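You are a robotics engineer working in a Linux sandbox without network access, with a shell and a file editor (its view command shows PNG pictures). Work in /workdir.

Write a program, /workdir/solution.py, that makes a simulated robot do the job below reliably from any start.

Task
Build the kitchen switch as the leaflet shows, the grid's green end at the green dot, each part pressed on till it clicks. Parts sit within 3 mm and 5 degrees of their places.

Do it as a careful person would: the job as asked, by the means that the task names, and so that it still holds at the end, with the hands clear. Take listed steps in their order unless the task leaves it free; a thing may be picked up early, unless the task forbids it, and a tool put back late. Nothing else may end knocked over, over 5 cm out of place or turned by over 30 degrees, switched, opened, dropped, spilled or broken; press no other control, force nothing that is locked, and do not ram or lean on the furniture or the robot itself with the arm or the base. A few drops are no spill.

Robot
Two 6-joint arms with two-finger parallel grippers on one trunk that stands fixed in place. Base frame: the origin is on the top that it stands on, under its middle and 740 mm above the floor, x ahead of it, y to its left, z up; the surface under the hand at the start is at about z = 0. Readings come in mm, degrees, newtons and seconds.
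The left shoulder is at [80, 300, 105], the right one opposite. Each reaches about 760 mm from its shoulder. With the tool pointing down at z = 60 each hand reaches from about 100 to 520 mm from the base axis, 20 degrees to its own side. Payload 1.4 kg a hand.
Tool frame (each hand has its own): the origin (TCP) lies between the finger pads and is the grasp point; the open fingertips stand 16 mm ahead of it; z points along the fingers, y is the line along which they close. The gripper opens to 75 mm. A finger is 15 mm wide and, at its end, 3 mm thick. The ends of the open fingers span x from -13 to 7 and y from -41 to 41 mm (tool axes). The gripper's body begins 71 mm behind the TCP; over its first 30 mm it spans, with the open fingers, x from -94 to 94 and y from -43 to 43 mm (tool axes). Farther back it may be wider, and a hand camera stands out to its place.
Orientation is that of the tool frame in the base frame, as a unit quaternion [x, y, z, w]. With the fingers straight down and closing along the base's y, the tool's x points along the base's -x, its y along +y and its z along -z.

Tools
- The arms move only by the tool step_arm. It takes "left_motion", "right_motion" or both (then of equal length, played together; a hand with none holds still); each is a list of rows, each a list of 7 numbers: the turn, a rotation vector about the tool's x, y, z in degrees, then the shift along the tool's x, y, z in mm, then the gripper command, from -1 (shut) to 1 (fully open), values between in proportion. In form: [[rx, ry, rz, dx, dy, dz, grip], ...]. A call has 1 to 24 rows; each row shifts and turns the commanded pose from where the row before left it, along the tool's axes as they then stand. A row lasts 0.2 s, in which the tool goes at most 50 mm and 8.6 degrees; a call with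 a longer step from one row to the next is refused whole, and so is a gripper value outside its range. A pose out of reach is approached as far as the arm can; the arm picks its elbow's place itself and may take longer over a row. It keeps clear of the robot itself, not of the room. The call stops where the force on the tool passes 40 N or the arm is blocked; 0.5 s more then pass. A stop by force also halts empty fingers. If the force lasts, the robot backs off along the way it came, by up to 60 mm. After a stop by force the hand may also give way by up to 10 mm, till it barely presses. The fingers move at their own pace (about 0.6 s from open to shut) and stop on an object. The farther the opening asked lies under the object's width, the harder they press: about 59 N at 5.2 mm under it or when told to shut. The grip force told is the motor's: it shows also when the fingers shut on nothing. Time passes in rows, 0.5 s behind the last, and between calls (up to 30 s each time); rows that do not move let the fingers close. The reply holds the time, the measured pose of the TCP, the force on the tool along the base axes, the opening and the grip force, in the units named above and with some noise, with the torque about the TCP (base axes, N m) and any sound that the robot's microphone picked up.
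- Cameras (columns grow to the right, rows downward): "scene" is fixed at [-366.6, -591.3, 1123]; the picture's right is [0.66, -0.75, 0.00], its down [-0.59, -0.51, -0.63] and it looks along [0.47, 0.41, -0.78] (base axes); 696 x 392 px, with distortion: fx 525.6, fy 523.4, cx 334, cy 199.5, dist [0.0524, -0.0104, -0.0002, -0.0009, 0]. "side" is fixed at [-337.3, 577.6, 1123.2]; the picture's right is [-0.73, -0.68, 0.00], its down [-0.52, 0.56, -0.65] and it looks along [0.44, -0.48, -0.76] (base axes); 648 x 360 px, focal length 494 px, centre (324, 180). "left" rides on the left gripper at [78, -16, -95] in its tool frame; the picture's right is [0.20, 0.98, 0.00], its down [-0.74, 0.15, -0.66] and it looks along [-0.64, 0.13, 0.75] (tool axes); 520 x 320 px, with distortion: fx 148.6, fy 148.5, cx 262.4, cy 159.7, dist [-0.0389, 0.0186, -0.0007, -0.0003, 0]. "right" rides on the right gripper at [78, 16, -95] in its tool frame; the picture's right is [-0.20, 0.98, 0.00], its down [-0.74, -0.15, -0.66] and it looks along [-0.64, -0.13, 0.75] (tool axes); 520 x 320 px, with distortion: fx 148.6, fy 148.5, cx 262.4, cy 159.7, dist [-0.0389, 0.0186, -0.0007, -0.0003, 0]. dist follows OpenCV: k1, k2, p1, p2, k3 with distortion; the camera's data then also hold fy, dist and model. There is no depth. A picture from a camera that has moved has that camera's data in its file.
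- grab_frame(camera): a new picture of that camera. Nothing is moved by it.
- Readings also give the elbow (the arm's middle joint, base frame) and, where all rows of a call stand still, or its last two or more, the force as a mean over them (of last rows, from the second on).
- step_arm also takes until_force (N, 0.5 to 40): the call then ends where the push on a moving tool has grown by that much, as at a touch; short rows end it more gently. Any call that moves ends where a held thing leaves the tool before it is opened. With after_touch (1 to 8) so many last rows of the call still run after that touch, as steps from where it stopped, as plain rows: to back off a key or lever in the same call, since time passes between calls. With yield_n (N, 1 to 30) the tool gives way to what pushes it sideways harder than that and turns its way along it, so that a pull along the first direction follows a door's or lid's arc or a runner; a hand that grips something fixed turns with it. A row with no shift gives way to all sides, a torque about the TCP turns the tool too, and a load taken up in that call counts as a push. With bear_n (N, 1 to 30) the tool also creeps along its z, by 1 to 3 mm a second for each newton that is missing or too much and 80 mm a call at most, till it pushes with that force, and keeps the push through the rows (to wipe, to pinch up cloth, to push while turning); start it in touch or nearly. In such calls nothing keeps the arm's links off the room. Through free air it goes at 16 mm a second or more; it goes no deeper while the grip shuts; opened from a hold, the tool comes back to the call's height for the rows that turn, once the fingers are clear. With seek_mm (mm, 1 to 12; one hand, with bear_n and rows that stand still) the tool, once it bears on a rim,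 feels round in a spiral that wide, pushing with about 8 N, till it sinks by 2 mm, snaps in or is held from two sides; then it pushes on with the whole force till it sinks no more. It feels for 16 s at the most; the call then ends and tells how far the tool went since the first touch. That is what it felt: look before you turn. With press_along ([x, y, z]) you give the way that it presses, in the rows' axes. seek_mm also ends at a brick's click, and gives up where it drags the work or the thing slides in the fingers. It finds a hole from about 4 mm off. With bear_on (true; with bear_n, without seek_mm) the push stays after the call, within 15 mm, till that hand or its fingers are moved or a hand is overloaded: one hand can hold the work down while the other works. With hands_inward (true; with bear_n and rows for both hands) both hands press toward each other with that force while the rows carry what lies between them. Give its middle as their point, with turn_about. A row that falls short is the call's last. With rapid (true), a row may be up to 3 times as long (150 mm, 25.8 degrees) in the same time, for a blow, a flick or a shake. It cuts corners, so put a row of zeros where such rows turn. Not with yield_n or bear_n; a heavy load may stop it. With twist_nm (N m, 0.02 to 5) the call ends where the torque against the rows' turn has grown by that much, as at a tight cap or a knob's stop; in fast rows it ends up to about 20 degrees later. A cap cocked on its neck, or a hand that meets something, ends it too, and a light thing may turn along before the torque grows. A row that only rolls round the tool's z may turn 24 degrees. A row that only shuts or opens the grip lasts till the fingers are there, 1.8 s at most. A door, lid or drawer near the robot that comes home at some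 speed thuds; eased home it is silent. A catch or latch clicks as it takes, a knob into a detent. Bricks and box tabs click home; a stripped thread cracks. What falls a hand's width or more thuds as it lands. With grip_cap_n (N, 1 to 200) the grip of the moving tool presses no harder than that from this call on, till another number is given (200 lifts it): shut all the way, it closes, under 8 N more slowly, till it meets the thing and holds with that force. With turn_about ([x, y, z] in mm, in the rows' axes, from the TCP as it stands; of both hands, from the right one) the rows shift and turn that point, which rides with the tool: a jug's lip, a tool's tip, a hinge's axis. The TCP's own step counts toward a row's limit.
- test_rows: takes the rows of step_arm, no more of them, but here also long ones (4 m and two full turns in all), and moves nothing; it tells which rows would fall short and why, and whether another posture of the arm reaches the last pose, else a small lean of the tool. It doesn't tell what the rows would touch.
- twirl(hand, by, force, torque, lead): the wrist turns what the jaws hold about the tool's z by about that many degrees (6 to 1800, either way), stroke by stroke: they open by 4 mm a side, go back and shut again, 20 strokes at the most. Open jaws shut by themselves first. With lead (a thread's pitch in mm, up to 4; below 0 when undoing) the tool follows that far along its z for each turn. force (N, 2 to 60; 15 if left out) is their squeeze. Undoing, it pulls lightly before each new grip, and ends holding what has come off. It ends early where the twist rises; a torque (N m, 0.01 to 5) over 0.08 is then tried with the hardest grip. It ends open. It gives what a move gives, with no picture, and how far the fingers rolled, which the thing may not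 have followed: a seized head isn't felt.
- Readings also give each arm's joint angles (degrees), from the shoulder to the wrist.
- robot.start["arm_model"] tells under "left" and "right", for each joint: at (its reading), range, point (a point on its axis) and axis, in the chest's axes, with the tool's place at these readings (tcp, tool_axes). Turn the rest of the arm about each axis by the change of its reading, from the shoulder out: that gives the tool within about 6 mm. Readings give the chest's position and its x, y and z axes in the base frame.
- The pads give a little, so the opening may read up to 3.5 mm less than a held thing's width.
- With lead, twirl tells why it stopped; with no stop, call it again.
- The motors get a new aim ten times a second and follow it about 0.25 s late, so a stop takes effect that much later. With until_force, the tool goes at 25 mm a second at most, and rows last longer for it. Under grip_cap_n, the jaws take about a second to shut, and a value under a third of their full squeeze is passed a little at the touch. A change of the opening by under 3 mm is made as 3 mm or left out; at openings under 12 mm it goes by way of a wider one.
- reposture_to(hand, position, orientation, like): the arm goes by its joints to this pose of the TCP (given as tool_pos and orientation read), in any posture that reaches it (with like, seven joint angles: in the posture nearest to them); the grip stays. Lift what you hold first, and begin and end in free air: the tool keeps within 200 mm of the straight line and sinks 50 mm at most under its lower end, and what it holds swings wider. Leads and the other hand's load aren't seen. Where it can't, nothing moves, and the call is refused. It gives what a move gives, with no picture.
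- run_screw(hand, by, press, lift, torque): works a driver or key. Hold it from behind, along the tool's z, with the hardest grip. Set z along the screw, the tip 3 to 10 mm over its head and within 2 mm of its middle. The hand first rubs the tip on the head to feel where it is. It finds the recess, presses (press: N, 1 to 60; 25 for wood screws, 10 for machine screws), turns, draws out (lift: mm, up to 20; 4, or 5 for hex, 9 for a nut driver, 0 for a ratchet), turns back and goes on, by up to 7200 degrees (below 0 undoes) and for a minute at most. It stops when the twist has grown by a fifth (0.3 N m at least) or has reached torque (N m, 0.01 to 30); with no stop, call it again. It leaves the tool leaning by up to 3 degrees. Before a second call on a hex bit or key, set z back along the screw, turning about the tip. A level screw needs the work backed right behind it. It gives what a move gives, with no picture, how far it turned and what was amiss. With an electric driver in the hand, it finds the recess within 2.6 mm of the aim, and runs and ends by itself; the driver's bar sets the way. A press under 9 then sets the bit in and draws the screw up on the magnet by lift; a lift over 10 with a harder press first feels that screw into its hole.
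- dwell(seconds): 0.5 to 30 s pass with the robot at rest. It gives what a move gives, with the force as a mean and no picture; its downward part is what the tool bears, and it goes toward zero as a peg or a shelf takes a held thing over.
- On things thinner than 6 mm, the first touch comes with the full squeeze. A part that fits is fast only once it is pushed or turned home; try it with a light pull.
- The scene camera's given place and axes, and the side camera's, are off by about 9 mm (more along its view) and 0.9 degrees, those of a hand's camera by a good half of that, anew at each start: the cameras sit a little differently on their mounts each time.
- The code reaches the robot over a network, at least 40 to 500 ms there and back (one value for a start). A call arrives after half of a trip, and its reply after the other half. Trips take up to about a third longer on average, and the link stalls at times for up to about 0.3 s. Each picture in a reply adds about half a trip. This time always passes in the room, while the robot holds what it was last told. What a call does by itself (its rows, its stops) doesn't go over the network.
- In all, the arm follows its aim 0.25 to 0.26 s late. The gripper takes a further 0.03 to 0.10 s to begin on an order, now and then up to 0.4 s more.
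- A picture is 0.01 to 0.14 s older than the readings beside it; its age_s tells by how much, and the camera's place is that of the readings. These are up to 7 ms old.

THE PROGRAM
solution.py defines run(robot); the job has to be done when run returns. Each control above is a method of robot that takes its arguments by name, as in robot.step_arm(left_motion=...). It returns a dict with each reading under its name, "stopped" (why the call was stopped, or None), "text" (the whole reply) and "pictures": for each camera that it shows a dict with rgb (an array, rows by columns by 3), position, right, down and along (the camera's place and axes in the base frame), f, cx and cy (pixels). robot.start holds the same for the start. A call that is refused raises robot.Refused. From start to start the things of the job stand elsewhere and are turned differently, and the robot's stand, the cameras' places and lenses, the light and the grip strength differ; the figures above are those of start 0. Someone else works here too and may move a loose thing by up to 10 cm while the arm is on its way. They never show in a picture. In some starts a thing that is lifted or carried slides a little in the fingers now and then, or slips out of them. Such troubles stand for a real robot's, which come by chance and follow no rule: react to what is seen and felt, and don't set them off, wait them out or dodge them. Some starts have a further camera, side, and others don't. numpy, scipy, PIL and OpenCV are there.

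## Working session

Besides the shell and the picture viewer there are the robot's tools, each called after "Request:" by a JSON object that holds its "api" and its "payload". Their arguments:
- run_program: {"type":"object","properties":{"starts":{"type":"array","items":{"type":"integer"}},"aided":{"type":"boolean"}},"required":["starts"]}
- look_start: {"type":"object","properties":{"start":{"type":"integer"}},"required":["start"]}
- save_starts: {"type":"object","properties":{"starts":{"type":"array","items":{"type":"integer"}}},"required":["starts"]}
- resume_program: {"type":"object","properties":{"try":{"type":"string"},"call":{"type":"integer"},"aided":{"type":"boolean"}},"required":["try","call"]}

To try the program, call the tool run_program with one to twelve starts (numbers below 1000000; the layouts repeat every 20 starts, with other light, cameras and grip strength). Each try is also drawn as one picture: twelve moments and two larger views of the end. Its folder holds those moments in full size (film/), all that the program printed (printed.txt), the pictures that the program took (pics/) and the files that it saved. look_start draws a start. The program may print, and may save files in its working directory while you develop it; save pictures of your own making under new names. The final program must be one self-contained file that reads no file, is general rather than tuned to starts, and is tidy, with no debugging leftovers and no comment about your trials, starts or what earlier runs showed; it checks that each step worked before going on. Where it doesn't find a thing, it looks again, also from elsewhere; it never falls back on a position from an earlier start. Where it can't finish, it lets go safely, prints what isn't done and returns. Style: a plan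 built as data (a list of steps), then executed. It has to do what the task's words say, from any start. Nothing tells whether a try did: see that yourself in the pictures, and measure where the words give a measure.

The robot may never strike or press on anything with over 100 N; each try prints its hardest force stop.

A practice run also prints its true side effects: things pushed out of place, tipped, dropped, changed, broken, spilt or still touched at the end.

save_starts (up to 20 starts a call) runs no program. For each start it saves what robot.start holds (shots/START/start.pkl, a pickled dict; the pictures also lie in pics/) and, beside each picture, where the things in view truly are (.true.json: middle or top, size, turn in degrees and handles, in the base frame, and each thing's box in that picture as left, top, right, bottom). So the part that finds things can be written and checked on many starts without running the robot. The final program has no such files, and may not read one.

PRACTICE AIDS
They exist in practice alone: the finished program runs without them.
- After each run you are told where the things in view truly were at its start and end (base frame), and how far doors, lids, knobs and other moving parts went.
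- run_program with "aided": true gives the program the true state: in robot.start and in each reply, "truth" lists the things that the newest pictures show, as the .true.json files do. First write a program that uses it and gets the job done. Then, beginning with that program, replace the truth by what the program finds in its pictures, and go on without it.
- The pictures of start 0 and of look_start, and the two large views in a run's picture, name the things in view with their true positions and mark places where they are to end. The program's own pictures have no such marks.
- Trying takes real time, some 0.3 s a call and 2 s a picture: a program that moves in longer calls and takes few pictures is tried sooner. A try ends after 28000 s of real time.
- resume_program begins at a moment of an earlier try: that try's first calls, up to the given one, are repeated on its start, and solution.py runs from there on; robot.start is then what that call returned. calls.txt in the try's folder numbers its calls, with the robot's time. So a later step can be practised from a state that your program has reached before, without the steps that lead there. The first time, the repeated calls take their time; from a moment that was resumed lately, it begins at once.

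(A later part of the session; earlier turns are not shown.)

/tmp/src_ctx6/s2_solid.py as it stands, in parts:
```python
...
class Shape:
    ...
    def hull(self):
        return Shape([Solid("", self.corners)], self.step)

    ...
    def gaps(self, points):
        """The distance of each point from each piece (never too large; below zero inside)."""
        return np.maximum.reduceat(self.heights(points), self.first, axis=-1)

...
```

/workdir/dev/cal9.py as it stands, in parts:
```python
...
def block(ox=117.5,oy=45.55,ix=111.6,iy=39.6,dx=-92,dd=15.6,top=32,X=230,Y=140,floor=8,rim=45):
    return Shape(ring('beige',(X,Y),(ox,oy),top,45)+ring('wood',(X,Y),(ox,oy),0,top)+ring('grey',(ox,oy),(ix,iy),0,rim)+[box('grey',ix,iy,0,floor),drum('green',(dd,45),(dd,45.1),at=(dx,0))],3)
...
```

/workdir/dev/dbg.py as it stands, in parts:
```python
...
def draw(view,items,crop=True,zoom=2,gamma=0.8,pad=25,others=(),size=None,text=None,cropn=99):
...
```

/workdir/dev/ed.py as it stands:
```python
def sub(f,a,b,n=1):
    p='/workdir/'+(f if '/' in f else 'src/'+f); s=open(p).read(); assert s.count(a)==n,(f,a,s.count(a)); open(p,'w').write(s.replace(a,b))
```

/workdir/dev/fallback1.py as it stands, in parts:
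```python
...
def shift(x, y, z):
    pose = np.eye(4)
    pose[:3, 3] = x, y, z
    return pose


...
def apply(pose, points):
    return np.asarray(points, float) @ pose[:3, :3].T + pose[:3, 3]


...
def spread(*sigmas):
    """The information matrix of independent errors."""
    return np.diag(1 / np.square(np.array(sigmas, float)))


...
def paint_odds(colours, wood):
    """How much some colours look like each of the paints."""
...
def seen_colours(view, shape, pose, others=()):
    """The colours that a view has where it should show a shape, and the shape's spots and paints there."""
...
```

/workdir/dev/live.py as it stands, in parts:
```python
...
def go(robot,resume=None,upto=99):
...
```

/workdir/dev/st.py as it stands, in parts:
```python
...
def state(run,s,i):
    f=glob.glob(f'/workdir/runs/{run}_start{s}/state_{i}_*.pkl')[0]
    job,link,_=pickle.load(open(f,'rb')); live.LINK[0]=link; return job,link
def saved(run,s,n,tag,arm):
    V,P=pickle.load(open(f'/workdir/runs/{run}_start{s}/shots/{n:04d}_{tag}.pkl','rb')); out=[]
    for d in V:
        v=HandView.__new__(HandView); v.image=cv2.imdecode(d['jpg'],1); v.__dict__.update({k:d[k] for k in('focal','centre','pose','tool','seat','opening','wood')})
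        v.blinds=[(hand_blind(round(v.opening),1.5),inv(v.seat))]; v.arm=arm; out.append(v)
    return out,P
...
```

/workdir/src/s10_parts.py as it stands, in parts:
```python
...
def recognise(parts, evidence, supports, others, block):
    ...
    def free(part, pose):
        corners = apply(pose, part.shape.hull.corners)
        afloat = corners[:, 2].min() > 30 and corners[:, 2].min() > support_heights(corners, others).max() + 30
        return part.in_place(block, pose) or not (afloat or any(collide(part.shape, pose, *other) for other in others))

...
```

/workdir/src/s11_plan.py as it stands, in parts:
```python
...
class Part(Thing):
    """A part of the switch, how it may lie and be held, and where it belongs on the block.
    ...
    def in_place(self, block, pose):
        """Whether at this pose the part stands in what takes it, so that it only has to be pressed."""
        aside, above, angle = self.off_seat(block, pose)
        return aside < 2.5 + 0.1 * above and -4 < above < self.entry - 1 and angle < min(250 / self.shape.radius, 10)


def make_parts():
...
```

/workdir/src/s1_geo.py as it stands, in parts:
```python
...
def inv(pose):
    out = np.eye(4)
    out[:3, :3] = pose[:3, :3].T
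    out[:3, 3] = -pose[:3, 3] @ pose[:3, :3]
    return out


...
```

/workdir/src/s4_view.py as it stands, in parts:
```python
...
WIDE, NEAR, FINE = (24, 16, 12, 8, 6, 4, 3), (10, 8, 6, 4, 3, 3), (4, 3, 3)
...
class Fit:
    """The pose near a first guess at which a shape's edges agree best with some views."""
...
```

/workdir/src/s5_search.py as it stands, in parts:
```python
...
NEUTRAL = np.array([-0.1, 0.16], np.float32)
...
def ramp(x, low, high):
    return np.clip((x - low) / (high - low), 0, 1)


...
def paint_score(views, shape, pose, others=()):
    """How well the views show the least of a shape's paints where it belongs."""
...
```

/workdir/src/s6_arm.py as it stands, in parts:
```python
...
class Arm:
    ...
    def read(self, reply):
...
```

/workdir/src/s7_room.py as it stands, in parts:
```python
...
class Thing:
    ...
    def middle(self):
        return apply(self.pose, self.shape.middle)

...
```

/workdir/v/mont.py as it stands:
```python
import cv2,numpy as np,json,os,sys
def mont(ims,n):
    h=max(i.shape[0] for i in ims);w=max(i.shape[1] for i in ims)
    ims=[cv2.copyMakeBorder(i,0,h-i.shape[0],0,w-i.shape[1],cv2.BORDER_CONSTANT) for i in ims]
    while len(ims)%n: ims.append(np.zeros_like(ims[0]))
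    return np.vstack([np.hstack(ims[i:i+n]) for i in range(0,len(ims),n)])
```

View /workdir/v/a.png

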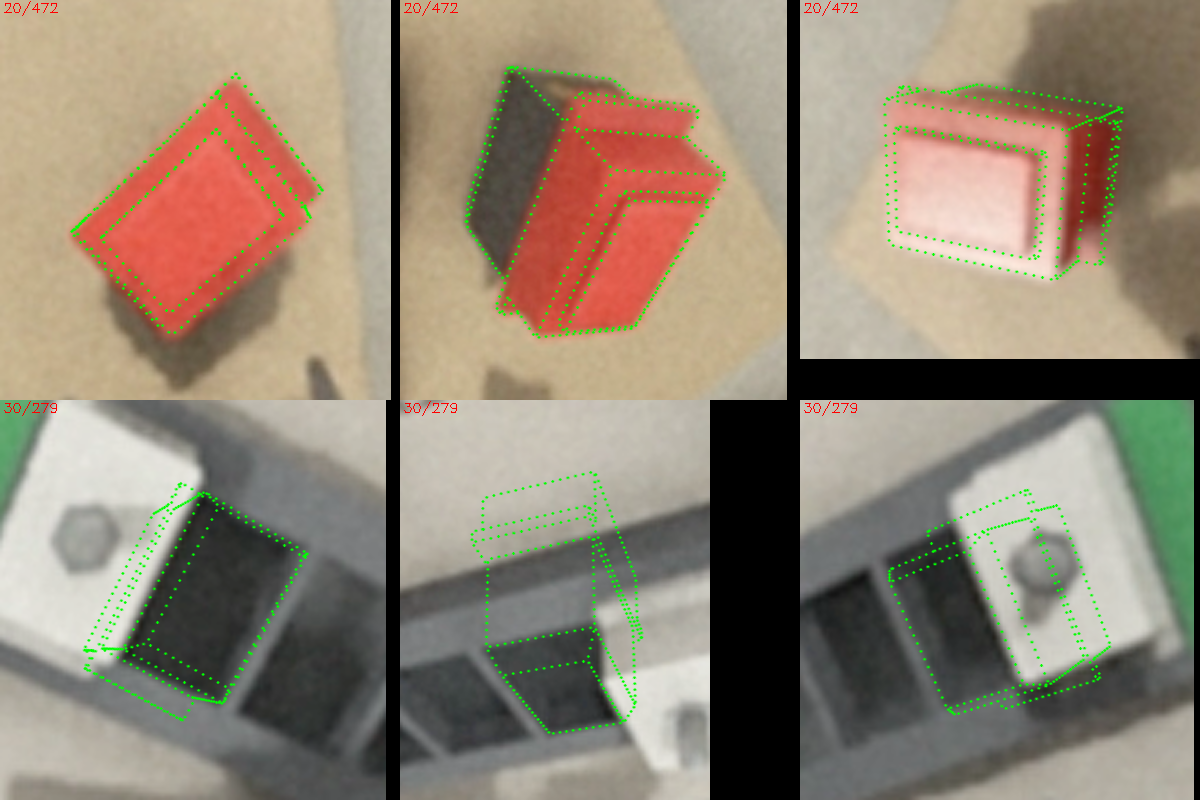

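```bash
cd /workdir; cat src/s5_search.py; cat > dev/t41.py <<'E'
from st import *
import sys
job,link=state('031',20,4); part=job.parts['red switch']
V,P=saved('031',20,472,'inspect',None)
for vs in [[v] for v in V]+[V]:
    f=Fit(RED_SWITCH,P[0],vs,RESTING,NEAR[:-1]); print('%.2f'%f.score,'%.2f'%paint_score(vs,RED_SWITCH,f.pose,[]))
job,link=state('031',30,3); part=job.parts['dimmer']
job2,_=state('031',30,2)
V,P=saved('031',30,279,'inspect',None)
others=[(job2.scout.block.shape,shift(0,0,-1.5)@job.scout.block.pose)]
for pose in (P[0],job.scout.block.pose@part.seat):
  for vs in [[v] for v in V]+[V]:
    f=Fit(DIMMER,pose,vs,RESTING,NEAR[:-1],others); print('%.2f'%f.score,'%.2f'%paint_score(vs,DIMMER,f.pose,others),[round(m.share,2) for m in f.matches])
E
cd dev; python3 t41.py
```

```text
from s4_view import *  # DEV


# --------------------------------------------------------------------------------- search

DIRECTIONS = 12
LAYER = 4.0


# Tints as log(red / green), log(blue / green), counted from those of the boards' wood.
NEUTRAL = np.array([-0.1, 0.16], np.float32)
TINTS = {"green": (-0.66, -0.28), "red": (0.78, 0.06), "yellow": (0.06, -0.7), "blue": (-0.41, 0.49)}
PAINTS = [*TINTS, "dark", "grey", "white"]


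def ramp(x, low, high):
    return np.clip((x - low) / (high - low), 0, 1)


def paint_odds(colours, wood):
    """How much some colours look like each of the paints."""
    r, g, b = np.moveaxis(np.log((colours + 8) / np.float32(wood + 8)), -1, 0)
    light, u, v = (r + g + b) / 3, r - g - NEUTRAL[0], b - g - NEUTRAL[1]
    odds = []
    for x, y in np.float32(list(TINTS.values())) - NEUTRAL:
        along, across = (u * x + v * y) / (x * x + y * y), np.abs(v * x - u * y) / (x * x + y * y)
        odds.append(ramp(along - across, 0.2, 0.5))
    plain = ramp(np.hypot(u, v), 0.2, 0.08)
    return odds + [plain * ramp(light, -0.1, -0.45), plain * ramp(light, 0.25, -0.05), plain * ramp(light, -0.15, 0.25)]


def telling(spots, paints):
    """The spots of those paints that can be told, with equal shares for each paint."""
    keep = np.isin(paints, PAINTS)
    indices = np.array([PAINTS.index(paint) for paint in paints[keep]], int)
    return spots[keep], indices, 1 / np.bincount(indices)[indices] / max(len(set(indices)), 1)


def seen_colours(view, shape, pose, others=()):
    """The colours that a view has where it should show a shape, and the shape's spots and paints there."""
    local = inv(view.pose) @ pose
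    spots, paints = shape.patches(inv(local)[:3, 3])
    points = apply(local, spots)
    seen = view.shows(points, others)
    return view.colours(view.pixels(points)[None])[0][seen], spots[seen], paints[seen]


def paint_score(views, shape, pose, others=()):
    """How well the views show the least of a shape's paints where it belongs."""
    odds = {}
    for view in views:
        colours, _, paints = seen_colours(view, shape, pose, others)
        for paint, values in zip(PAINTS, paint_odds(colours, view.wood)):
            odds.setdefault(paint, []).extend(values[paints == paint])
    few = 5 + 0.05 * sum(map(len, odds.values()))
    return min((np.mean(values) for values in odds.values() if len(values) > few), default=0.5)


class Evidence:
    """What some views agree on over a patch of the table: edges and paints, layer by layer."""

    def __init__(self, views, low, high, step):
        self.views, self.step = views, step
        self.grid = np.stack(np.meshgrid(*(np.arange(a, b, step) for a, b in zip(low, high))), axis=-1)
        self.layers = {}
        self.sight = unit(np.mean([view.pose[:3, 3] for view in views], axis=0) - [*self.grid.mean((0, 1)), 0])

    def layer(self, level):
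        if level not in self.layers:
            points = np.dstack([self.grid, np.full(self.grid.shape[:2], level * LAYER)])
            total, sums = 0.15, 0.0
            for view in self.views:
                local = apply(inv(view.pose), points).astype(np.float32)
                sample = cv2.remap(view.soft, np.float32(view.pixels(local) / 2), None, cv2.INTER_LINEAR).astype(np.float32)
                colours, clear = sample[..., :3], cv2.erode(sample[..., 3], None) > 250
                steepness = np.float32(view.pose[2, 3] - level * LAYER) / np.linalg.norm(local, axis=2)
                weight = clear * (local[..., 2] > 15) * steepness ** 2
                dx, dy = (cv2.Sobel(colours, -1, *order, scale=0.25) for order in ((1, 0), (0, 1)))
                power = (dx * dx + dy * dy).sum(2) + colours.mean(2) + 15
                maps = [(dx * dx - dy * dy).sum(2) / power, 2 * (dx * dy).sum(2) / power, *paint_odds(colours, view.wood)]
                total, sums = total + weight, sums + np.array(maps) * weight
            cosine, sine, *paints = (sums / total).astype(np.float32)
            angles = np.arange(DIRECTIONS) * 2 * np.pi / DIRECTIONS
            edges = [cv2.GaussianBlur(-cosine * np.cos(a) - sine * np.sin(a), None, 0.7).astype(np.float32) for a in angles]
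            self.layers[level] = edges + paints
        return self.layers[level]

    def scores(self, shape, pose):
        """How well the shape at this pose, shifted to each point of the patch, explains the views."""
        eye = apply(inv(pose), apply(pose, shape.middle) + 1000 * self.sight)
        place, along, weight = shape.outline(eye)
        along = along @ pose[:3, :3].T
        along = along - along[:, 2:] * self.sight / self.sight[2]
        weight = weight * np.minimum(np.linalg.norm(along, axis=1), 1)
        maps = np.round(np.arctan2(along[:, 1], along[:, 0]) / np.pi * DIRECTIONS) % DIRECTIONS
        spots, paints = shape.patches(eye)
        spots, paints, shares = telling(spots, paints)
        points = apply(pose, np.vstack([place, spots]))
        cells = np.column_stack([points / (self.step, self.step, LAYER), np.r_[maps, DIRECTIONS + paints]]).round().astype(int)
        cells, which = np.unique(cells, axis=0, return_inverse=True)
        weights = np.bincount(which.ravel(), np.r_[weight / weight.sum(), 0.5 * shares])
        rim, (height, width) = np.abs(cells[:, :2]).max(), self.grid.shape[:2]
        total = np.zeros((height + 2 * rim, width + 2 * rim), np.float32)
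        for (x, y, level, index), weight in zip(cells, weights.astype(np.float32)):
            total[rim - y:rim - y + height, rim - x:rim - x + width] += self.layer(level)[index] * weight
        return total[rim:-rim, rim:-rim]

    def search(self, shape, poses, count, free=lambda pose: True):
        """The likeliest free places for a shape in any of some poses about the origin."""
        peaks = []
        for pose in poses:
            scores = self.scores(shape, pose)
            rows, columns = np.nonzero(scores >= cv2.dilate(scores, np.ones((9, 9))))
            for i in np.argsort(-scores[rows, columns])[:6]:
                peaks.append((scores[rows[i], columns[i]], shift(*self.grid[rows[i], columns[i]], 0) @ pose))
        found = []
        for score, pose in sorted(peaks, key=lambda peak: -peak[0]):
            if all(shape.mismatch(pose, other) > 3 * self.step + 0.15 * shape.radius for _, other in found) and free(pose):
                found.append((score, pose))
            if len(found) == count:
                break
        return found
0.36 1.00
0.38 0.50
0.35 0.47
0.42 0.41
0.28 0.99 [np.float64(0.76)]
0.25 0.96 [np.float64(0.49)]
0.24 0.71 [np.float64(0.47)]
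0.22 0.83 [np.float64(0.61), np.float64(0.35), np.float64(0.48)]
0.43 0.92 [np.float64(1.0)]
0.36 0.87 [np.float64(0.71)]
0.38 0.78 [np.float64(0.85)]
0.30 0.87 [np.float64(1.0), np.float64(0.71), np.float64(0.83)]
```

```bash
cd /workdir; cat > dev/t41.py <<'E'
from st import *
import sys
V,P=saved('031',20,472,'inspect',None)
for v in V:
    colours,_,paints=seen_colours(v,RED_SWITCH,P[0])
    print(v.wood)
    for paint,values in zip(PAINTS,paint_odds(colours,v.wood)):
        if (paints==paint).any(): print('  ',paint,(paints==paint).sum(),'%.2f'%values[paints==paint].mean(),np.median(colours[paints==paint],0))
job,link=state('031',20,4); arm=job.room.arms[1]
sys.path[:0]=['/workdir/v']
from mont import mont
ims=[cv2.imread(f'/workdir/runs/031_start20/pics/{n}_right.png') for n in (414,416,418,420,422,426)]
cv2.imwrite('/workdir/v/a.png',np.vstack([np.hstack(ims[i:i+2]) for i in (0,2,4)]))
E
cd dev; python3 t41.py; head -c 600 ../runs/031_start20/calls.txt; grep -n "grab" ../runs/031_start20/calls.txt | sed -n '/^4[01][0-9]/p'
```

```text
[165. 143. 108.]
   red 198 1.00 [216.  69.  54.]
[165. 143. 108.]
   red 197 1.00 [191.  60.  45.]
   dark 73 0.47 [59. 49. 41.]
[165. 143. 108.]
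   red 207 0.47 [216. 144. 127.]
   dark 13 0.00 [85. 56. 40.]
1 1.4 s reposture_to
2 4.5 s step_arm
3 6.5 s step_arm
4 8.5 s step_arm
5 11.1 s step_arm
6 13.3 s step_arm
7 16.8 s step_arm
8 19.7 s step_arm
9 22.6 s step_arm
10 23.4 s reposture_to
11 26.5 s step_arm
12 28.4 s step_arm
13 30.5 s step_arm
14 33.1 s step_arm
15 35.3 s step_arm
16 38.9 s step_arm
17 41.8 s step_arm
18 44.7 s step_arm
19 46.0 s step_arm
20 46.0 s grab_frame
21 46.2 s grab_frame
22 48.9 s step_arm
23 49.0 s grab_frame
24 52.1 s step_arm
25 52.1 s grab_frame
26 55.2 s step_arm
27 55.3 s grab_frame
28 59.4 s step_arm
29 67.9 s step_arm
30 68.0 s grab_frame
31 71.0 s step_arm
32 7402:402 942.9 s grab_frame
405:405 949.9 s grab_frame
407:407 955.3 s grab_frame
410:410 965.0 s grab_frame
412:412 970.2 s grab_frame
414:414 972.9 s grab_frame
416:416 977.9 s grab_frame
418:418 982.1 s grab_frame
```

View /workdir/v/a.png

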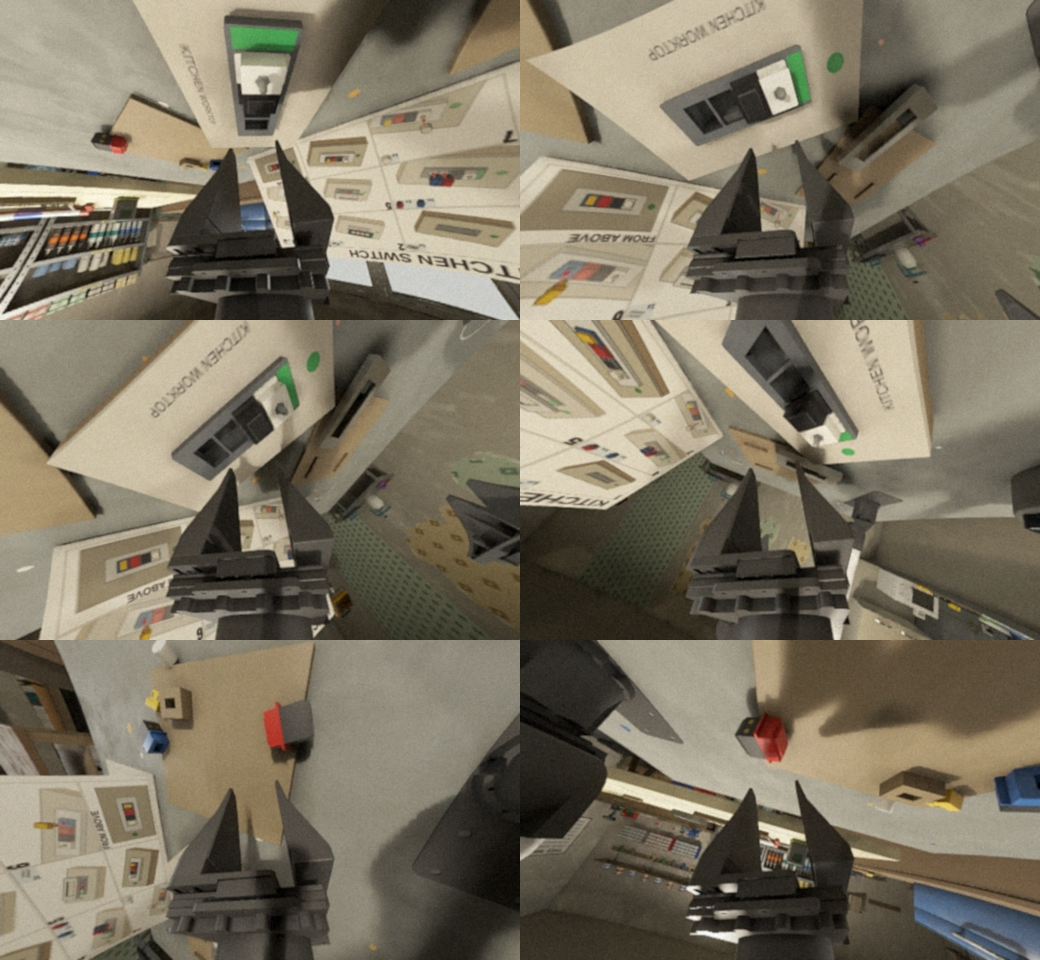

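```bash
cd /workdir; cat > dev/t42.py <<'E'
from st import *
import sys,re,collections
import s5_search
parts={p.name:p for p in make_parts()}
def odds2(colours, wood):
    r, g, b = np.moveaxis(np.log((colours + 8) / np.float32(wood + 8)), -1, 0)
    light, u, v = (r + g + b) / 3, r - g - NEUTRAL[0], b - g - NEUTRAL[1]
    out=paint_odds0(colours,wood)
    out[4]=ramp(np.hypot(u,v)-0.1*ramp(light,-0.6,-0.9),0.2,0.08)*ramp(light,-0.1,-0.45)
    return out
paint_odds0=s5_search.paint_odds
R=collections.defaultdict(list)
for d in sorted(sum((glob.glob(f'/workdir/runs/{r}_start*') for r in sys.argv[1:]),[])):
    L=open(d+'/notes.txt').read().splitlines(); run,s=d.split('/')[-1].split('_start')
    for l in L:
        m=re.match(r' *(\d+) +HOME\? ([a-z ]+) (\d\.\d+) (\S+)',l)
        if not m or float(m.group(4))<5: continue
        n,name=int(m.group(1)),m.group(2); V,P=saved(run,s,n,'inspect',None); sh=parts[name].shape
        s5_search.paint_odds=paint_odds0; a=s5_search.paint_score(V,sh,P[0])
        s5_search.paint_odds=odds2; b=s5_search.paint_score(V,sh,P[0])
        R[name].append((float(m.group(3)),a,b,f'{run}/{s}/{n}'))
for k,v in R.items(): print(k,len(v),'med %.2f'%np.median([x[0] for x in v]),' | '.join('%.2f p%.2f>%.2f %s'%x for x in sorted(v)[:5]))
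E
cd dev; python3 t42.py 028 029 031
```

```text
Traceback (most recent call last):
  File "/workdir/dev/t42.py", line 18, in <module>
    n,name=int(m.group(1)),m.group(2); V,P=saved(run,s,n,'inspect',None); sh=parts[name].shape
                                           ~~~~~^^^^^^^^^^^^^^^^^^^^^^^^
  File "/workdir/dev/st.py", line 10, in saved
    V,P=pickle.load(open(f'/workdir/runs/{run}_start{s}/shots/{n:04d}_{tag}.pkl','rb')); out=[]
                    ~~~~^^^^^^^^^^^^^^^^^^^^^^^^^^^^^^^^^^^^^^^^^^^^^^^^^^^^^^^^^^^^^^
FileNotFoundError: [Errno 2] No such file or directory: '/workdir/runs/028_start4/shots/0399_inspect.pkl'
```

```bash
cd /workdir/dev; sed -i "s/        n,name=int(m.group(1)),m.group(2); V,P/        n,name=int(m.group(1)),m.group(2)\n        if not os.path.exists(f'{d}\/shots\/{n:04d}_inspect.pkl'): continue\n        V,P/" t42.py; python3 t42.py 028 029 031
```

```text
grid 32 med 0.38 0.22 p0.91>0.91 029/16/135 | 0.22 p0.93>0.93 031/35/136 | 0.26 p0.55>0.55 029/14/135 | 0.27 p0.66>0.66 028/0/134 | 0.30 p0.85>0.85 029/15/135
dimmer 37 med 0.33 0.13 p0.15>0.45 031/35/215 | 0.14 p0.89>0.89 029/14/229 | 0.15 p0.30>0.59 029/15/216 | 0.16 p0.27>0.47 031/34/217 | 0.19 p0.26>0.35 029/11/220
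black switch 41 med 0.38 0.19 p0.70>0.76 028/6/293 | 0.21 p0.72>0.87 028/6/321 | 0.26 p0.90>0.91 029/15/304 | 0.27 p0.78>0.87 031/34/266 | 0.28 p0.70>0.75 031/22/246
red switch 42 med 0.32 0.15 p0.32>0.58 031/33/451 | 0.16 p0.22>0.55 028/13/443 | 0.18 p0.47>0.61 028/6/403 | 0.19 p0.55>0.63 028/0/385 | 0.20 p0.40>0.56 031/20/472
fuse module 40 med 0.40 0.19 p0.36>0.36 028/6/470 | 0.20 p0.32>0.58 031/20/554 | 0.21 p0.31>0.68 029/11/472 | 0.25 p0.57>0.63 031/33/507 | 0.26 p0.55>0.58 031/39/488
cover 28 med 0.49 0.18 p0.34>0.34 031/30/559 | 0.28 p0.69>0.69 029/15/607 | 0.32 p0.45>0.45 028/4/510 | 0.34 p0.81>0.81 029/5/481 | 0.35 p0.66>0.66 029/19/669
fuse carrier 55 med 0.39 0.23 p0.84>0.84 031/34/514 | 0.24 p0.95>0.95 028/6/643 | 0.27 p0.65>0.65 031/22/545 | 0.27 p0.96>0.96 028/5/606 | 0.28 p0.92>0.92 031/39/635
knob 25 med 0.48 0.12 p1.00>1.00 028/13/745 | 0.32 p0.57>0.57 031/33/790 | 0.37 p0.55>0.55 031/39/711 | 0.37 p0.69>0.69 029/15/719 | 0.38 p0.63>0.63 028/13/821
```

```bash
cd /workdir; python3 - <<'E'
import sys; sys.path[:0]=['dev']
from ed import sub
sub('s5_search.py','''    plain = ramp(np.hypot(u, v), 0.2, 0.08)
    return odds + [plain''','''    plain = ramp(np.hypot(u, v) - 0.12 * ramp(light, -0.55, -0.9), 0.2, 0.08)
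    return odds + [plain''')
sub('s5_search.py','''    """How much some colours look like each of the paints."""''','''    """How much some colours look like each of the paints; what is very dark takes on tints from round it."""''')
sub('s10_parts.py','''        return part.in_place(block, pose) or not (afloat or any(''','''        buried = BLOCK.hull.gaps(apply(inv(block.pose) @ pose, part.shape.middle[None])).min() < 0
        return part.in_place(block, pose) or not (afloat or buried or any(''')
E
sed -n '/def hull/,/^$/p;/def gaps/,/^$/p' src/s2_solid.py; cat dev/devsol.py; cat dev/build.py
cat > dev/t41.py <<'E'
from st import *
job,link=state('031',30,3); b=job.scout.block
V,P=saved('031',30,279,'inspect',None)
for pose in (P[0],b.pose@job.parts['dimmer'].seat, shift(200,-300,20)): print(BLOCK.hull.gaps(apply(inv(b.pose)@pose,DIMMER.middle[None])))
E
cd dev; python3 t41.py; ls ../runs/031_start36/state*
```

```text
    def hull(self):
        return Shape([Solid("", self.corners)], self.step)

    def gaps(self, points):
        """The distance of each point from each piece (never too large; below zero inside)."""
        return np.maximum.reduceat(self.heights(points), self.first, axis=-1)

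import sys;sys.path[:0]=['/workdir/dev']
import live
def run(robot): live.go(robot)
import glob,re,sys
out=[]
for f in sorted(glob.glob('/workdir/src/s*.py'),key=lambda f:int(re.search(r'/s(\d+)_',f).group(1))):
    out+=[l for l in open(f).read().splitlines() if not l.rstrip().endswith('# DEV')]
s=re.sub(r'\n{4,}','\n\n\n','\n'.join(out))+'\n'
compile(s,'solution.py','exec'); open(sys.argv[1] if len(sys.argv)>1 else '/workdir/solution.py','w').write(s); print(len(s.splitlines()),'lines')
[[-14.23]]
[[8.]]
[[139.15]]
../runs/031_start36/state_1_125.pkl
../runs/031_start36/state_2_178.pkl
../runs/031_start36/state_3_259.pkl
../runs/031_start36/state_4_313.pkl
../runs/031_start36/state_5_395.pkl
../runs/031_start36/state_6_477.pkl
../runs/031_start36/state_7_634.pkl
../runs/031_start36/state_8_686.pkl
```

```bash
cd /workdir; cat > solution.py <<'E'
import sys;sys.path[:0]=['/workdir/dev']
import live
def run(robot): live.go(robot,'/workdir/runs/031_start36/state_6_477.pkl',7)
E
```

```text
(no output)
```

Request:
{"api": "resume_program", "payload": {"try": "031_start36", "call": 477, "aided": true}}

```text
start 36: the program ran to its end; ended at 1448 s after 155 calls; force stops 0; side effects: none; picture: runs/034_start36/film.png
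truly, at the start (base frame, mm): switch mounting block middle [346.0, -5.0, 23.0], turned 172.0 degrees; switch grid middle [413.0, 183.0, 18.0], turned 138.0 degrees; dimmer module middle [226.0, -364.0, 21.0], turned -24.0 degrees; black switch module middle [333.0, -290.0, 20.0], turned -18.0 degrees; red switch module middle [322.0, -208.0, 20.0], turned 126.0 degrees; fuse module middle [281.0, -280.0, 20.0], turned -172.0 degrees; switch cover plate middle [235.0, 221.0, 16.0], turned 37.0 degrees; fuse carrier middle [416.0, -207.0, 16.0], turned 60.0 degrees; dimmer knob middle [262.0, -212.0, 17.0], turned -142.0 degrees; switch frame board middle [339.0, 240.0, 9.0], turned -94.0 degrees; switch module board middle [328.0, -269.0, 13.0], turned -91.0 degrees; switch leaflet middle [590.0, -30.0, 133.0], turned -90.0 degrees
truly, at the end (base frame, mm): switch mounting block middle [346.0, -5.0, 23.0], turned 172.0 degrees; switch grid middle [346.0, -5.0, 47.0], turned 172.0 degrees; dimmer module middle [383.0, -10.0, 53.0], turned 172.0 degrees; black switch module middle [358.0, -6.0, 49.0], turned 172.0 degrees; red switch module middle [334.0, -3.0, 49.0], turned 172.0 degrees; fuse module middle [310.0, 0.0, 48.0], turned 172.0 degrees; switch cover plate middle [346.0, -5.0, 52.0], turned -8.0 degrees; fuse carrier middle [416.0, -207.0, 16.0], turned 60.0 degrees; dimmer knob middle [262.0, -212.0, 17.0], turned -142.0 degrees; switch module board middle [328.0, -269.0, 13.0], turned -91.0 degrees; switch frame board middle [339.0, 240.0, 9.0], turned -94.0 degrees
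fit cover: the cover doesn't go in
cpu 20 calls 632
```

```bash
cd /workdir; dev/n 034 36 0 9999 "land|descend|slip\?|true-est" | cut -c1-150
```

```text
 477 STEP fit cover
 487 recognised cover 0.47 (([236.13, 221. , 16.77]), 1)
 487 HOME? cover 0.47 250.4 -35.0 45.4 False 0
 487 plan 1.00 l+0(z9 o74) l+0(z45 o74)
 491 spot 0.34 0.99 [0.07 0.31 -0.03 1.27 -0.88 0.03]
 497 spot 0.38 1.00 [0.39 0.02 -0.37 0.69 -0.58 0.13]
 497 miss [0.14 1.05 0.72]
 498 opening 57.2 58.4
 500 grasp 0.35 0.91 [0.13 0. -0.06 0.57 -0.06 -0.61] 57.2
 500 plan 0.50 l-14(z37 o74) l-1(z45 o74)
 502 grasp 0.27 0.91 [0.31 0.14 -0.03 -1.12 -0.39 -0.5] 57.2
 502 block 0.24 [0.21 -0.44 -0.24 -0.2 -0.14 0.13]
 505 peck 0.0 0.0 [-0.03 0.38 8.55 -0.45 0.12 0.05] lead [0.2 3.4 -0.48 -0.22 0.15 0.09]
 506 push 3 [345.36 -3.25 74.6] [-0.8 1.3 5.4]
 507 push 6 [345.33 -3.44 74.17] [-0.7 0.9 9.1]
 508 pushed [-0.08 0.18 9.73 -0.52 0.02 0.02]
 510 grasp 0.28 0.91 [0.27 0.25 0.15 -0.65 -0.49 -0.41] 57.2
 510 block 0.29 [0.87 0.45 -0.47 0.19 -0.16 0.2]
 512 peck 0.0 0.0 [0.19 0.42 8.94 0.35 0.04 0.02] lead [0.14 3.47 -0.53 -0.3 0.09 0.11]
 513 push 3 [344.7 -4.1 74.75] [-0.5 2.1 4.5]
 514 push 6 [344.83 -4.29 74.33] [0.1 1.1 8.]
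 515 pushed [0.32 -0.11 9.92 0.24 -0.1 -0.02]
 517 grasp 0.31 0.91 [0.3 0.2 0.12 -0.79 -0.8 -0.47] 57.2
 517 block 0.27 [1.17 0.58 -0.38 -0.2 -0.11 0.04]
 519 peck 0.9 0.0 [0.18 0.34 8.54 -0.12 -0.01 0.04] lead [0.18 3.43 -0.81 -0.04 0.17 0.13]
 520 push 3 [344.55 -4.17 74.4] [-1.3 2. 5.6]
 521 push 6 [344.7 -4.23 73.99] [-0.5 2. 7.6]
 522 pushed [0.3 0.4 9.77 -0.13 -0.12 0.04]
 524 grasp 0.36 0.91 [0.34 0.2 0.13 -0.81 -1.14 -0.45] 57.2
 524 block 0.24 [1.22 0.48 -0.5 -0.27 -0.05 0.02]
 529 peck -0.8 0.7 [-1.58 1.28 8.92 -0. 0.01 0.01] lead [0.16 3.45 -0.66 -0.06 0.04 0.16]
 530 push 3 [343. -3.37 74.77] [0.7 -0.1 6.5]
 531 push 6 [343.04 -3.38 74.19] [-0.2 2.2 8.5]
 532 pushed [-1.75 1.33 9.75 0. 0.01 -0.07]
 534 grasp 0.44 0.92 [0.33 0.18 0.24 -1.44 -1.49 -0.47] 57.2
 534 block 0.32 [0.97 0.7 -0.16 -0.11 -0.08 -0.03]
 539 peck 0.1 -1.3 [-0.57 -1.05 8.3 -0.19 0.48 -0.02] lead [0.15 3.37 -0.79 -0.22 0.05 0.12]
 540 push 3 [344.11 -5.79 74.26] [-1.6 1.5 4.7]
 541 push 6 [344.22 -5.76 73.75] [-1. 0.3 7.1]
 542 pushed [-0.65 -0.82 9.51 -0.17 0.4 -0.07]
 544 grasp 0.53 0.91 [0.35 0.18 0.13 -0.94 -2.24 -0.49] 57.2
 544 block 0.30 [1.22 0.27 -0.6 -0.37 -0.14 -0.09]
 547 peck 0.9 1.2 [-0.1 0.61 9.08 -0.19 0.1 -0.16] lead [0.15 3.45 -0.83 -0.17 0.08 0.3]
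 548 push 3 [344.83 -4.07 74.88] [-0.6 0.6 5.3]
 549 push 6 [345.04 -4.01 74.35] [-1.1 1.8 7.7]
 550 pushed [0.3 0.87 10.13 -0.19 -0.06 -0.16]
 551 TROUBLE the cover doesn't go in
 551 STEP fit cover
 551 plan 1.87 l-1(z66 o74) l+1(z0 o74) l+0(z0 o74) l+0(z45 o74)
 553 grasp 0.44 0.92 [0.33 0.22 0.09 0.65 -2.83 -0.36] 57.2
 555 put down [-2.1 0.03 -0.95 0.31 -0.19 -0.19] -0.945878471896954
 570 recognised cover 0.50 (([168.49, -98.23, 7.49]), 1)
 570 HOME? cover 0.50 201.8 -44.3 8.1 False 0
 570 plan 1.10 l+0(z0 o74) l+0(z45 o74)
 576 spot 0.54 1.00 [-0.29 -1.56 -1.23 -0.14 -0.55 -0.08]
 584 spot 0.50 1.00 [0.06 -1.54 -1.97 -0.23 -0.62 -0.13]
 584 miss [0.81 -0.6 3.78]
 592 spot 0.48 1.00 [0.16 -1.71 -1.44 -0.46 -0.56 -0.12]
 592 miss [0.02 0.8 -0.69]
 593 opening 57.2 58.4
 595 grasp 0.43 0.91 [0.76 -0.06 -0.28 -0.31 -0.17 -0.61] 57.2
 595 plan 0.50 l-5(z33 o74) l+0(z45 o74)
 597 grasp 0.40 0.91 [0.74 -0.04 -0.35 -0.59 0.31 -0.62] 57.2
 597 block 0.38 [0.57 0.88 -0.32 -0.56 -0.25 -0.]
 605 peck 0.0 0.0 [-0.1 0.8 0.33 0.41 0.99 0.09] lead [0.14 2.32 -0.34 -0.34 0.09 0.06]
 611 block 0.29 [0.59 -0.44 -0.36 -0.26 -0.23 0.07]
 611 stands 0.38 0.65 [-0.37 -0.31 0.89 -1. 0.3 0.38]
 615 touch [-0.32 -0.25 -2.62 -0.25 -1.03 0.43] lead [0.09 2.46 -0.3 -0.5 0.03 0.06]
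 616 push 8 [345.93 -3.96 75.29] [-1. 0.7 8.7]
 617 push 14 [345.59 -4.39 74.31] [-0.5 0.2 14.9]
 618 >> heard: snap
 619 pressed [0.38 -0.38 -2.04 -0.32 -0.89 0.53]
 630 refind block 0.43 [0.58 -0.22 -0.19 -0.11 -0.02 0.09]
 630 recognised cover 0.21 (([346.11, -3.33, 51.34]), 0)
 630 HOME? cover 0.21 0.2 -0.5 0.2 True 1
 630 STEP clear hands
```

```bash
cd /workdir; dev/n 034 36 495 600 "land|descend|push|peck|spot|block|plan" | cut -c1-150; cat > dev/t41.py <<'E'
from st import *
job,link=state('034',36,6); b=job.scout.block
it=[]
for n in (510,544,597):
    (v,),P=saved('034',36,n,'grasp',None)
    f=Fit(b.shape,b.pose,[v],spread(3,3,.8,.3,.3,1.5),NEAR,[(COVER,P[0])],slack=RIGID)
    it.append((v,[(COVER,P[0]),(b.shape,f.pose)],str(n)))
sys.path[:0]=['/workdir/v']
from mont import mont
cv2.imwrite('/workdir/v/a.png',np.vstack([cv2.resize(draw(v,i,size=1000,pad=60,text=t,gamma=.75,cropn=1),None,fx=1,fy=1)[:520,:1000] if False else cv2.resize(draw(v,i,size=1000,pad=60,text=t,gamma=.75,cropn=1),(1000,560)) for v,i,t in it[::2]]))
E
cd dev; python3 t41.py
```

```text
 497 miss [0.14 1.05 0.72]
 498 opening 57.2 58.4
 500 slip? 0.33 [0.42 0.16 -0.25 2.6 -0.8 -0.56]
 500 grasp 0.35 0.91 [0.13 0. -0.06 0.57 -0.06 -0.61] 57.2
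 500 true-est(tool) [0.46 -0.65 0.33] in tool [-0.66 -0.65 14.88] down [0.17 0.18 0.97]
 502 slip? 0.30 [0.45 0.13 -0.13 -1.45 -0.29 -0.52]
 502 grasp 0.27 0.91 [0.31 0.14 -0.03 -1.12 -0.39 -0.5] 57.2
 502 true-est(tool) [-0.05 -1.54 -1.34] in tool [-1.35 -1.4 13.19] down [0.07 0.05 1.]
 510 slip? 0.31 [0.4 0.27 0.04 -0.85 -0.46 -0.4]
 510 grasp 0.28 0.91 [0.27 0.25 0.15 -0.65 -0.49 -0.41] 57.2
 510 true-est(tool) [0.38 -0.91 -1.07] in tool [-0.89 -0.66 13.28] down [0.04 0.01 1.]
 517 slip? 0.33 [0.42 0.2 0.09 -1.27 -0.72 -0.46]
 517 grasp 0.31 0.91 [0.3 0.2 0.12 -0.79 -0.8 -0.47] 57.2
 517 true-est(tool) [0.11 -0.12 -1.22] in tool [-1.18 0.09 13.16] down [0.04 0.01 1.]
 524 slip? 0.37 [0.42 0.2 0.06 -1.04 -1.08 -0.46]
 524 grasp 0.36 0.91 [0.34 0.2 0.13 -0.81 -1.14 -0.45] 57.2
 524 true-est(tool) [-0.15 -0.1 -0.94] in tool [-1.48 0.1 13.43] down [0.04 0.01 1.]
 534 slip? 0.46 [0.35 0.16 0.28 -1.89 -1.43 -0.48]
 534 grasp 0.44 0.92 [0.33 0.18 0.24 -1.44 -1.49 -0.47] 57.2
 534 true-est(tool) [-0. -0.19 -0.68] in tool [-1.32 -0.02 13.58] down [0.03 0. 1.]
 544 slip? 0.53 [0.41 0.16 0.17 -1.42 -2.17 -0.51]
 544 grasp 0.53 0.91 [0.35 0.18 0.13 -0.94 -2.24 -0.49] 57.2
 544 true-est(tool) [-1. -1. -1.6] in tool [-2.34 -0.82 12.77] down [0.02 -0. 1.]
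 551 TROUBLE the cover doesn't go in
 551 STEP fit cover
 553 slip? 0.43 [0.4 0.25 -0.02 0.89 -2.88 -0.36]
 553 grasp 0.44 0.92 [0.33 0.22 0.09 0.65 -2.83 -0.36] 57.2
 553 true-est(tool) [2.14 -0.47 -1.33] in tool [0.82 -0.25 13.08] down [0.01 0.06 1.]
 555 put down [-2.1 0.03 -0.95 0.31 -0.19 -0.19] -0.945878471896954
 570 recognised cover 0.50 (([168.49, -98.23, 7.49]), 1)
 570 HOME? cover 0.50 201.8 -44.3 8.1 False 0
 584 miss [0.81 -0.6 3.78]
 592 miss [0.02 0.8 -0.69]
 593 opening 57.2 58.4
 595 slip? 0.44 [1.02 -0.04 -0.57 -0.43 -0.17 -0.65]
 595 grasp 0.43 0.91 [0.76 -0.06 -0.28 -0.31 -0.17 -0.61] 57.2
 595 true-est(tool) [0.86 0.67 -0.62] in tool [-25.95 0.6 12.33] down [0.02 0.09 1.]
 597 slip? 0.40 [1.02 -0.01 -0.64 -0.75 0.33 -0.64]
 597 grasp 0.40 0.91 [0.74 -0.04 -0.35 -0.59 0.31 -0.62] 57.2
 597 true-est(tool) [-0.12 -0.17 -0.77] in tool [-26.91 -0.2 12.24] down [0.03 0.03 1.]
```

View /workdir/v/a.png

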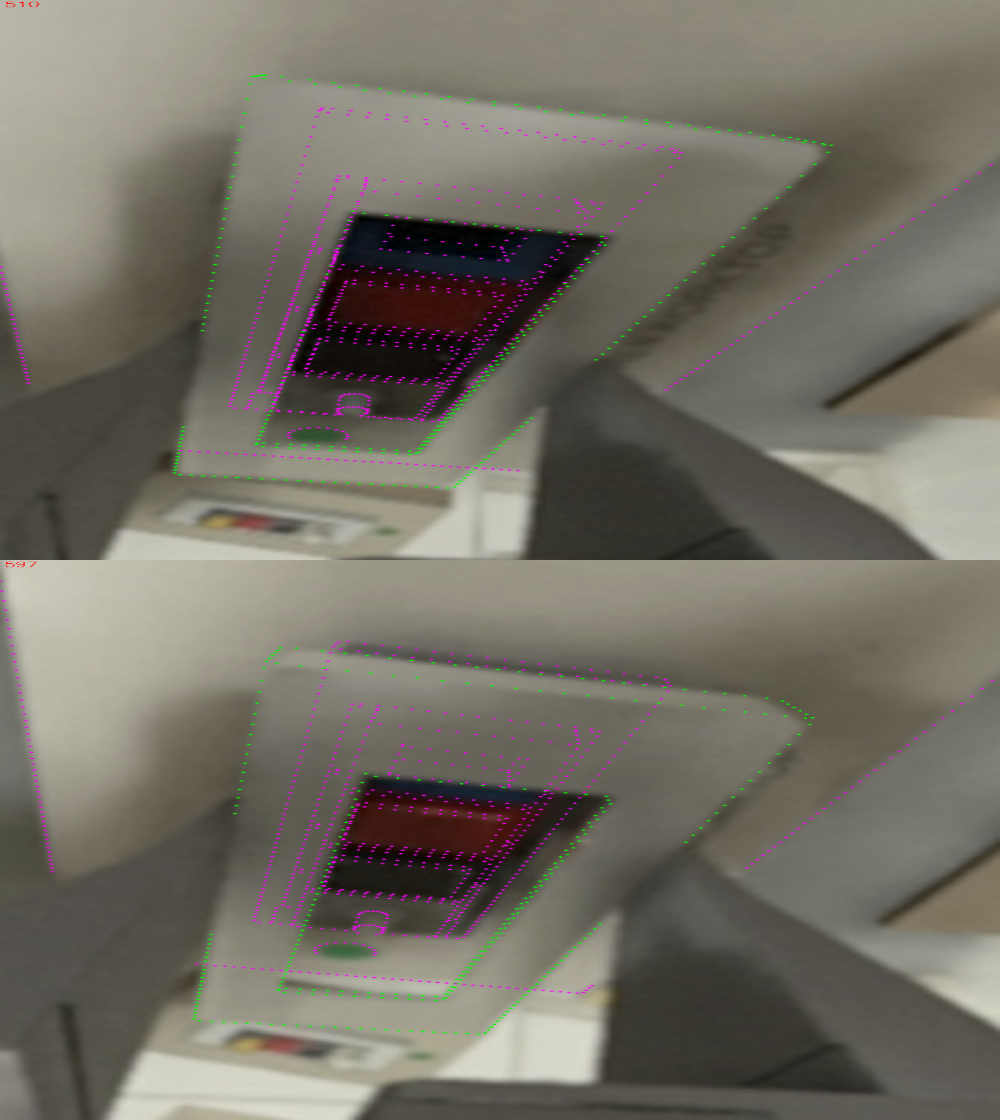

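```bash
cd /workdir; cat > dev/pecks.py <<'E'
import glob,re,sys,collections,numpy as np
R=collections.defaultdict(list)
for run in sys.argv[1:]:
  for d in sorted(glob.glob(f'/workdir/runs/{run}_start*')):
    c=collections.Counter()
    try: L=open(d+'/notes.txt')
    except: continue
    for l in L:
        if 'STEP fit' in l: st=l.split('fit ')[1].strip()
        if ' peck ' in l: c[st]+=1
    for k,v in c.items(): R[k].append((v,d.split('start')[1]))
for k,v in R.items(): print(k,' '.join(str(n) if n<3 else f'{n}({s})' for n,s in v))
E
python3 dev/pecks.py 028 029 031; for r in 028 029 031; do for d in runs/${r}_start*; do sed -n '/STEP fit cover/,/STEP fit fuse carrier/p' $d/notes.txt | grep " peck" | head -3 | cut -c1-75 | sed "s/^/${d#runs\/} /"; done; done
```

```text
grid 1 1 1 1 1 1 1 2 1 1 1 1 2 1 1 1 1 1 1 1 1 1
dimmer 1 1 1 1 1 1 1 1 4(14) 1 1 1 1 1 2 1 1 1 1 1 1 1
black switch 1 1 1 1 1 1 1 1 1 1 1 1 1 1 1 1 1 1 1 1 1 1
red switch 1 1 1 1 1 1 1 1 2 1 1 1 1 2 1 1 1 1 1 1 1 1
fuse module 1 2 1 1 1 1 1 1 1 1 1 1 1 1 1 1 1 1 1 1 1 1
cover 5(0) 1 1 1 1 3(6) 9(9) 1 1 1 1 1 1 2 1 1 2 2 2 2 7(36) 1
fuse carrier 39(0) 1 2 1 1 17(9) 1 1 1 1 7(17) 1 1 7(20) 7(22) 1 1 1 1 1 1
knob 1 1 1 1 1 1 1 1 1 1 1 1 1 1 1 1 1 1 1 1 1
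028_start0  545    peck 0.0 0.0 [-1.22  0.48  8.41 -0.47  0.57  0.07] lead [-0.19  2.0
028_start0  560    peck 0.0 0.0 [-0.37  0.43  8.46 -0.67  0.34  0.08] lead [-0.18  2.1
028_start0  567    peck 0.8 0.0 [ 0.39  0.86  8.45 -0.55  0.68  0.04] lead [-0.19  1.6
028_start13  628    peck 0.0 0.0 [-0.66 -0.04  2.16 -1.09 -0.74  0.11] lead [-0.02  1.4
028_start18  569    peck 0.0 0.0 [-0.83  0.54  0.88  0.13  1.41 -0.02] lead [-0.14  1.1
028_start4  526    peck 0.0 0.0 [-0.23  0.37  1.47  0.78  0.98  0.13] lead [-0.16  1.7
028_start5  574    peck 0.0 0.0 [-0.25 -0.29  0.83  1.38  0.87 -0.16] lead [-0.08  1.5
028_start6  554    peck 0.0 0.0 [-0.36 -0.09  7.71 -1.18  0.4  -0.07] lead [ 0.    3.1
028_start6  565    peck 0.0 0.0 [-1.04  1.19  8.06  0.07  0.31  0.02] lead [ 0.19  3.5
028_start6  607    peck 0.0 0.0 [ 0.67  0.91  1.2  -0.2  -1.1  -0.19] lead [-0.08  1.4
028_start9  515    peck 0.0 0.0 [ 2.31 -2.05  9.53 -0.29 -0.12 -0.12] lead [-0.35  2.4
028_start9  532    peck 0.0 0.0 [-1.17  0.55  8.41 -0.35  0.45 -0.05] lead [-0.29  2.4
028_start9  548    peck 0.8 0.0 [ 0.79  0.27  9.42 -0.45  0.11 -0.02] lead [-0.24  2.4
029_start11  545    peck 0.0 0.0 [ 0.26  0.4   1.33 -0.54  1.05  0.12] lead [-0.12  1.4
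029_start14  585    peck 0.0 0.0 [-0.32 -0.1   1.16  0.72  0.79  0.23] lead [ 0.    2.1
029_start15  630    peck 0.0 0.0 [-0.49 -0.24  1.8  -1.48  0.97  0.08] lead [-0.32  1.5
029_start16  518    peck 0.0 0.0 [ 0.11 -0.11  7.58 -0.45  0.71 -0.  ] lead [-0.19  2.2
029_start17  512    peck 0.0 0.0 [ 0.11  0.26  1.24  0.2   0.99 -0.2 ] lead [-0.29  1.5
029_start19  683    peck 0.0 0.0 [ 0.14 -0.48  2.02 -0.96  0.9  -0.19] lead [ 0.06  1.8
029_start5  498    peck 0.0 0.0 [ 0.06 -0.23  9.84 -1.06 -0.3  -0.03] lead [-0.55  2.2
029_start5  508    peck 0.0 0.0 [ 0.09  0.43  2.86 -2.03 -0.7   0.06] lead [-0.56  1.3
031_start20  625    peck 0.0 0.0 [-0.27 -0.13  1.95  0.53  0.76  0.02] lead [-0.38  1.5
031_start22  513    peck 0.0 0.0 [-0.46 -0.28  1.53 -0.08  1.48 -0.13] lead [-0.34  1.3
031_start30  595    peck 0.0 0.0 [-0.7  -0.33  8.54 -0.32  0.07  0.01] lead [-0.35  3.0
031_start30  604    peck 0.0 0.0 [-0.59 -1.27  8.49 -0.2   0.   -0.19] lead [-0.13  2.8
031_start33  617    peck 0.0 0.0 [-0.33 -0.46 10.05 -0.54 -0.23  0.  ] lead [ 0.48  2.5
031_start33  627    peck 0.0 0.0 [-0.45 -0.32  3.53 -1.37 -0.02 -0.17] lead [ 0.34  1.5
031_start34  473    peck 0.0 0.0 [-0.5  -0.49  9.    0.47 -0.04 -0.06] lead [ 0.13  3.1
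031_start34  481    peck 0.0 0.0 [-0.39  0.13  1.58  0.42  0.68 -0.15] lead [ 0.11  2.2
031_start35  662    peck 0.0 0.0 [ 0.15 -0.55  8.77 -1.02  0.54  0.07] lead [-0.05  2.2
031_start35  672    peck 0.0 0.0 [-0.96 -0.25  1.4  -0.73  1.26 -0.06] lead [-0.12  1.6
031_start36  512    peck 0.0 0.0 [-0.55  0.27  8.87 -0.74  0.18  0.07] lead [ 0.01  3.6
031_start36  522    peck 0.0 0.0 [-0.47  0.67  8.28 -0.53  0.11  0.1 ] lead [ 0.02  3.3
031_start36  533    peck 0.9 0.0 [ 0.94  0.34  8.78 -0.91  0.03 -0.12] lead [ 0.08  3.6
031_start39  593    peck 0.0 0.0 [-0.21 -0.35  7.85 -1.27  0.44  0.14] lead [-0.11  2.2
```

```bash
cd /workdir; cp dev/devsol.py solution.py
```

```text
(no output)
```

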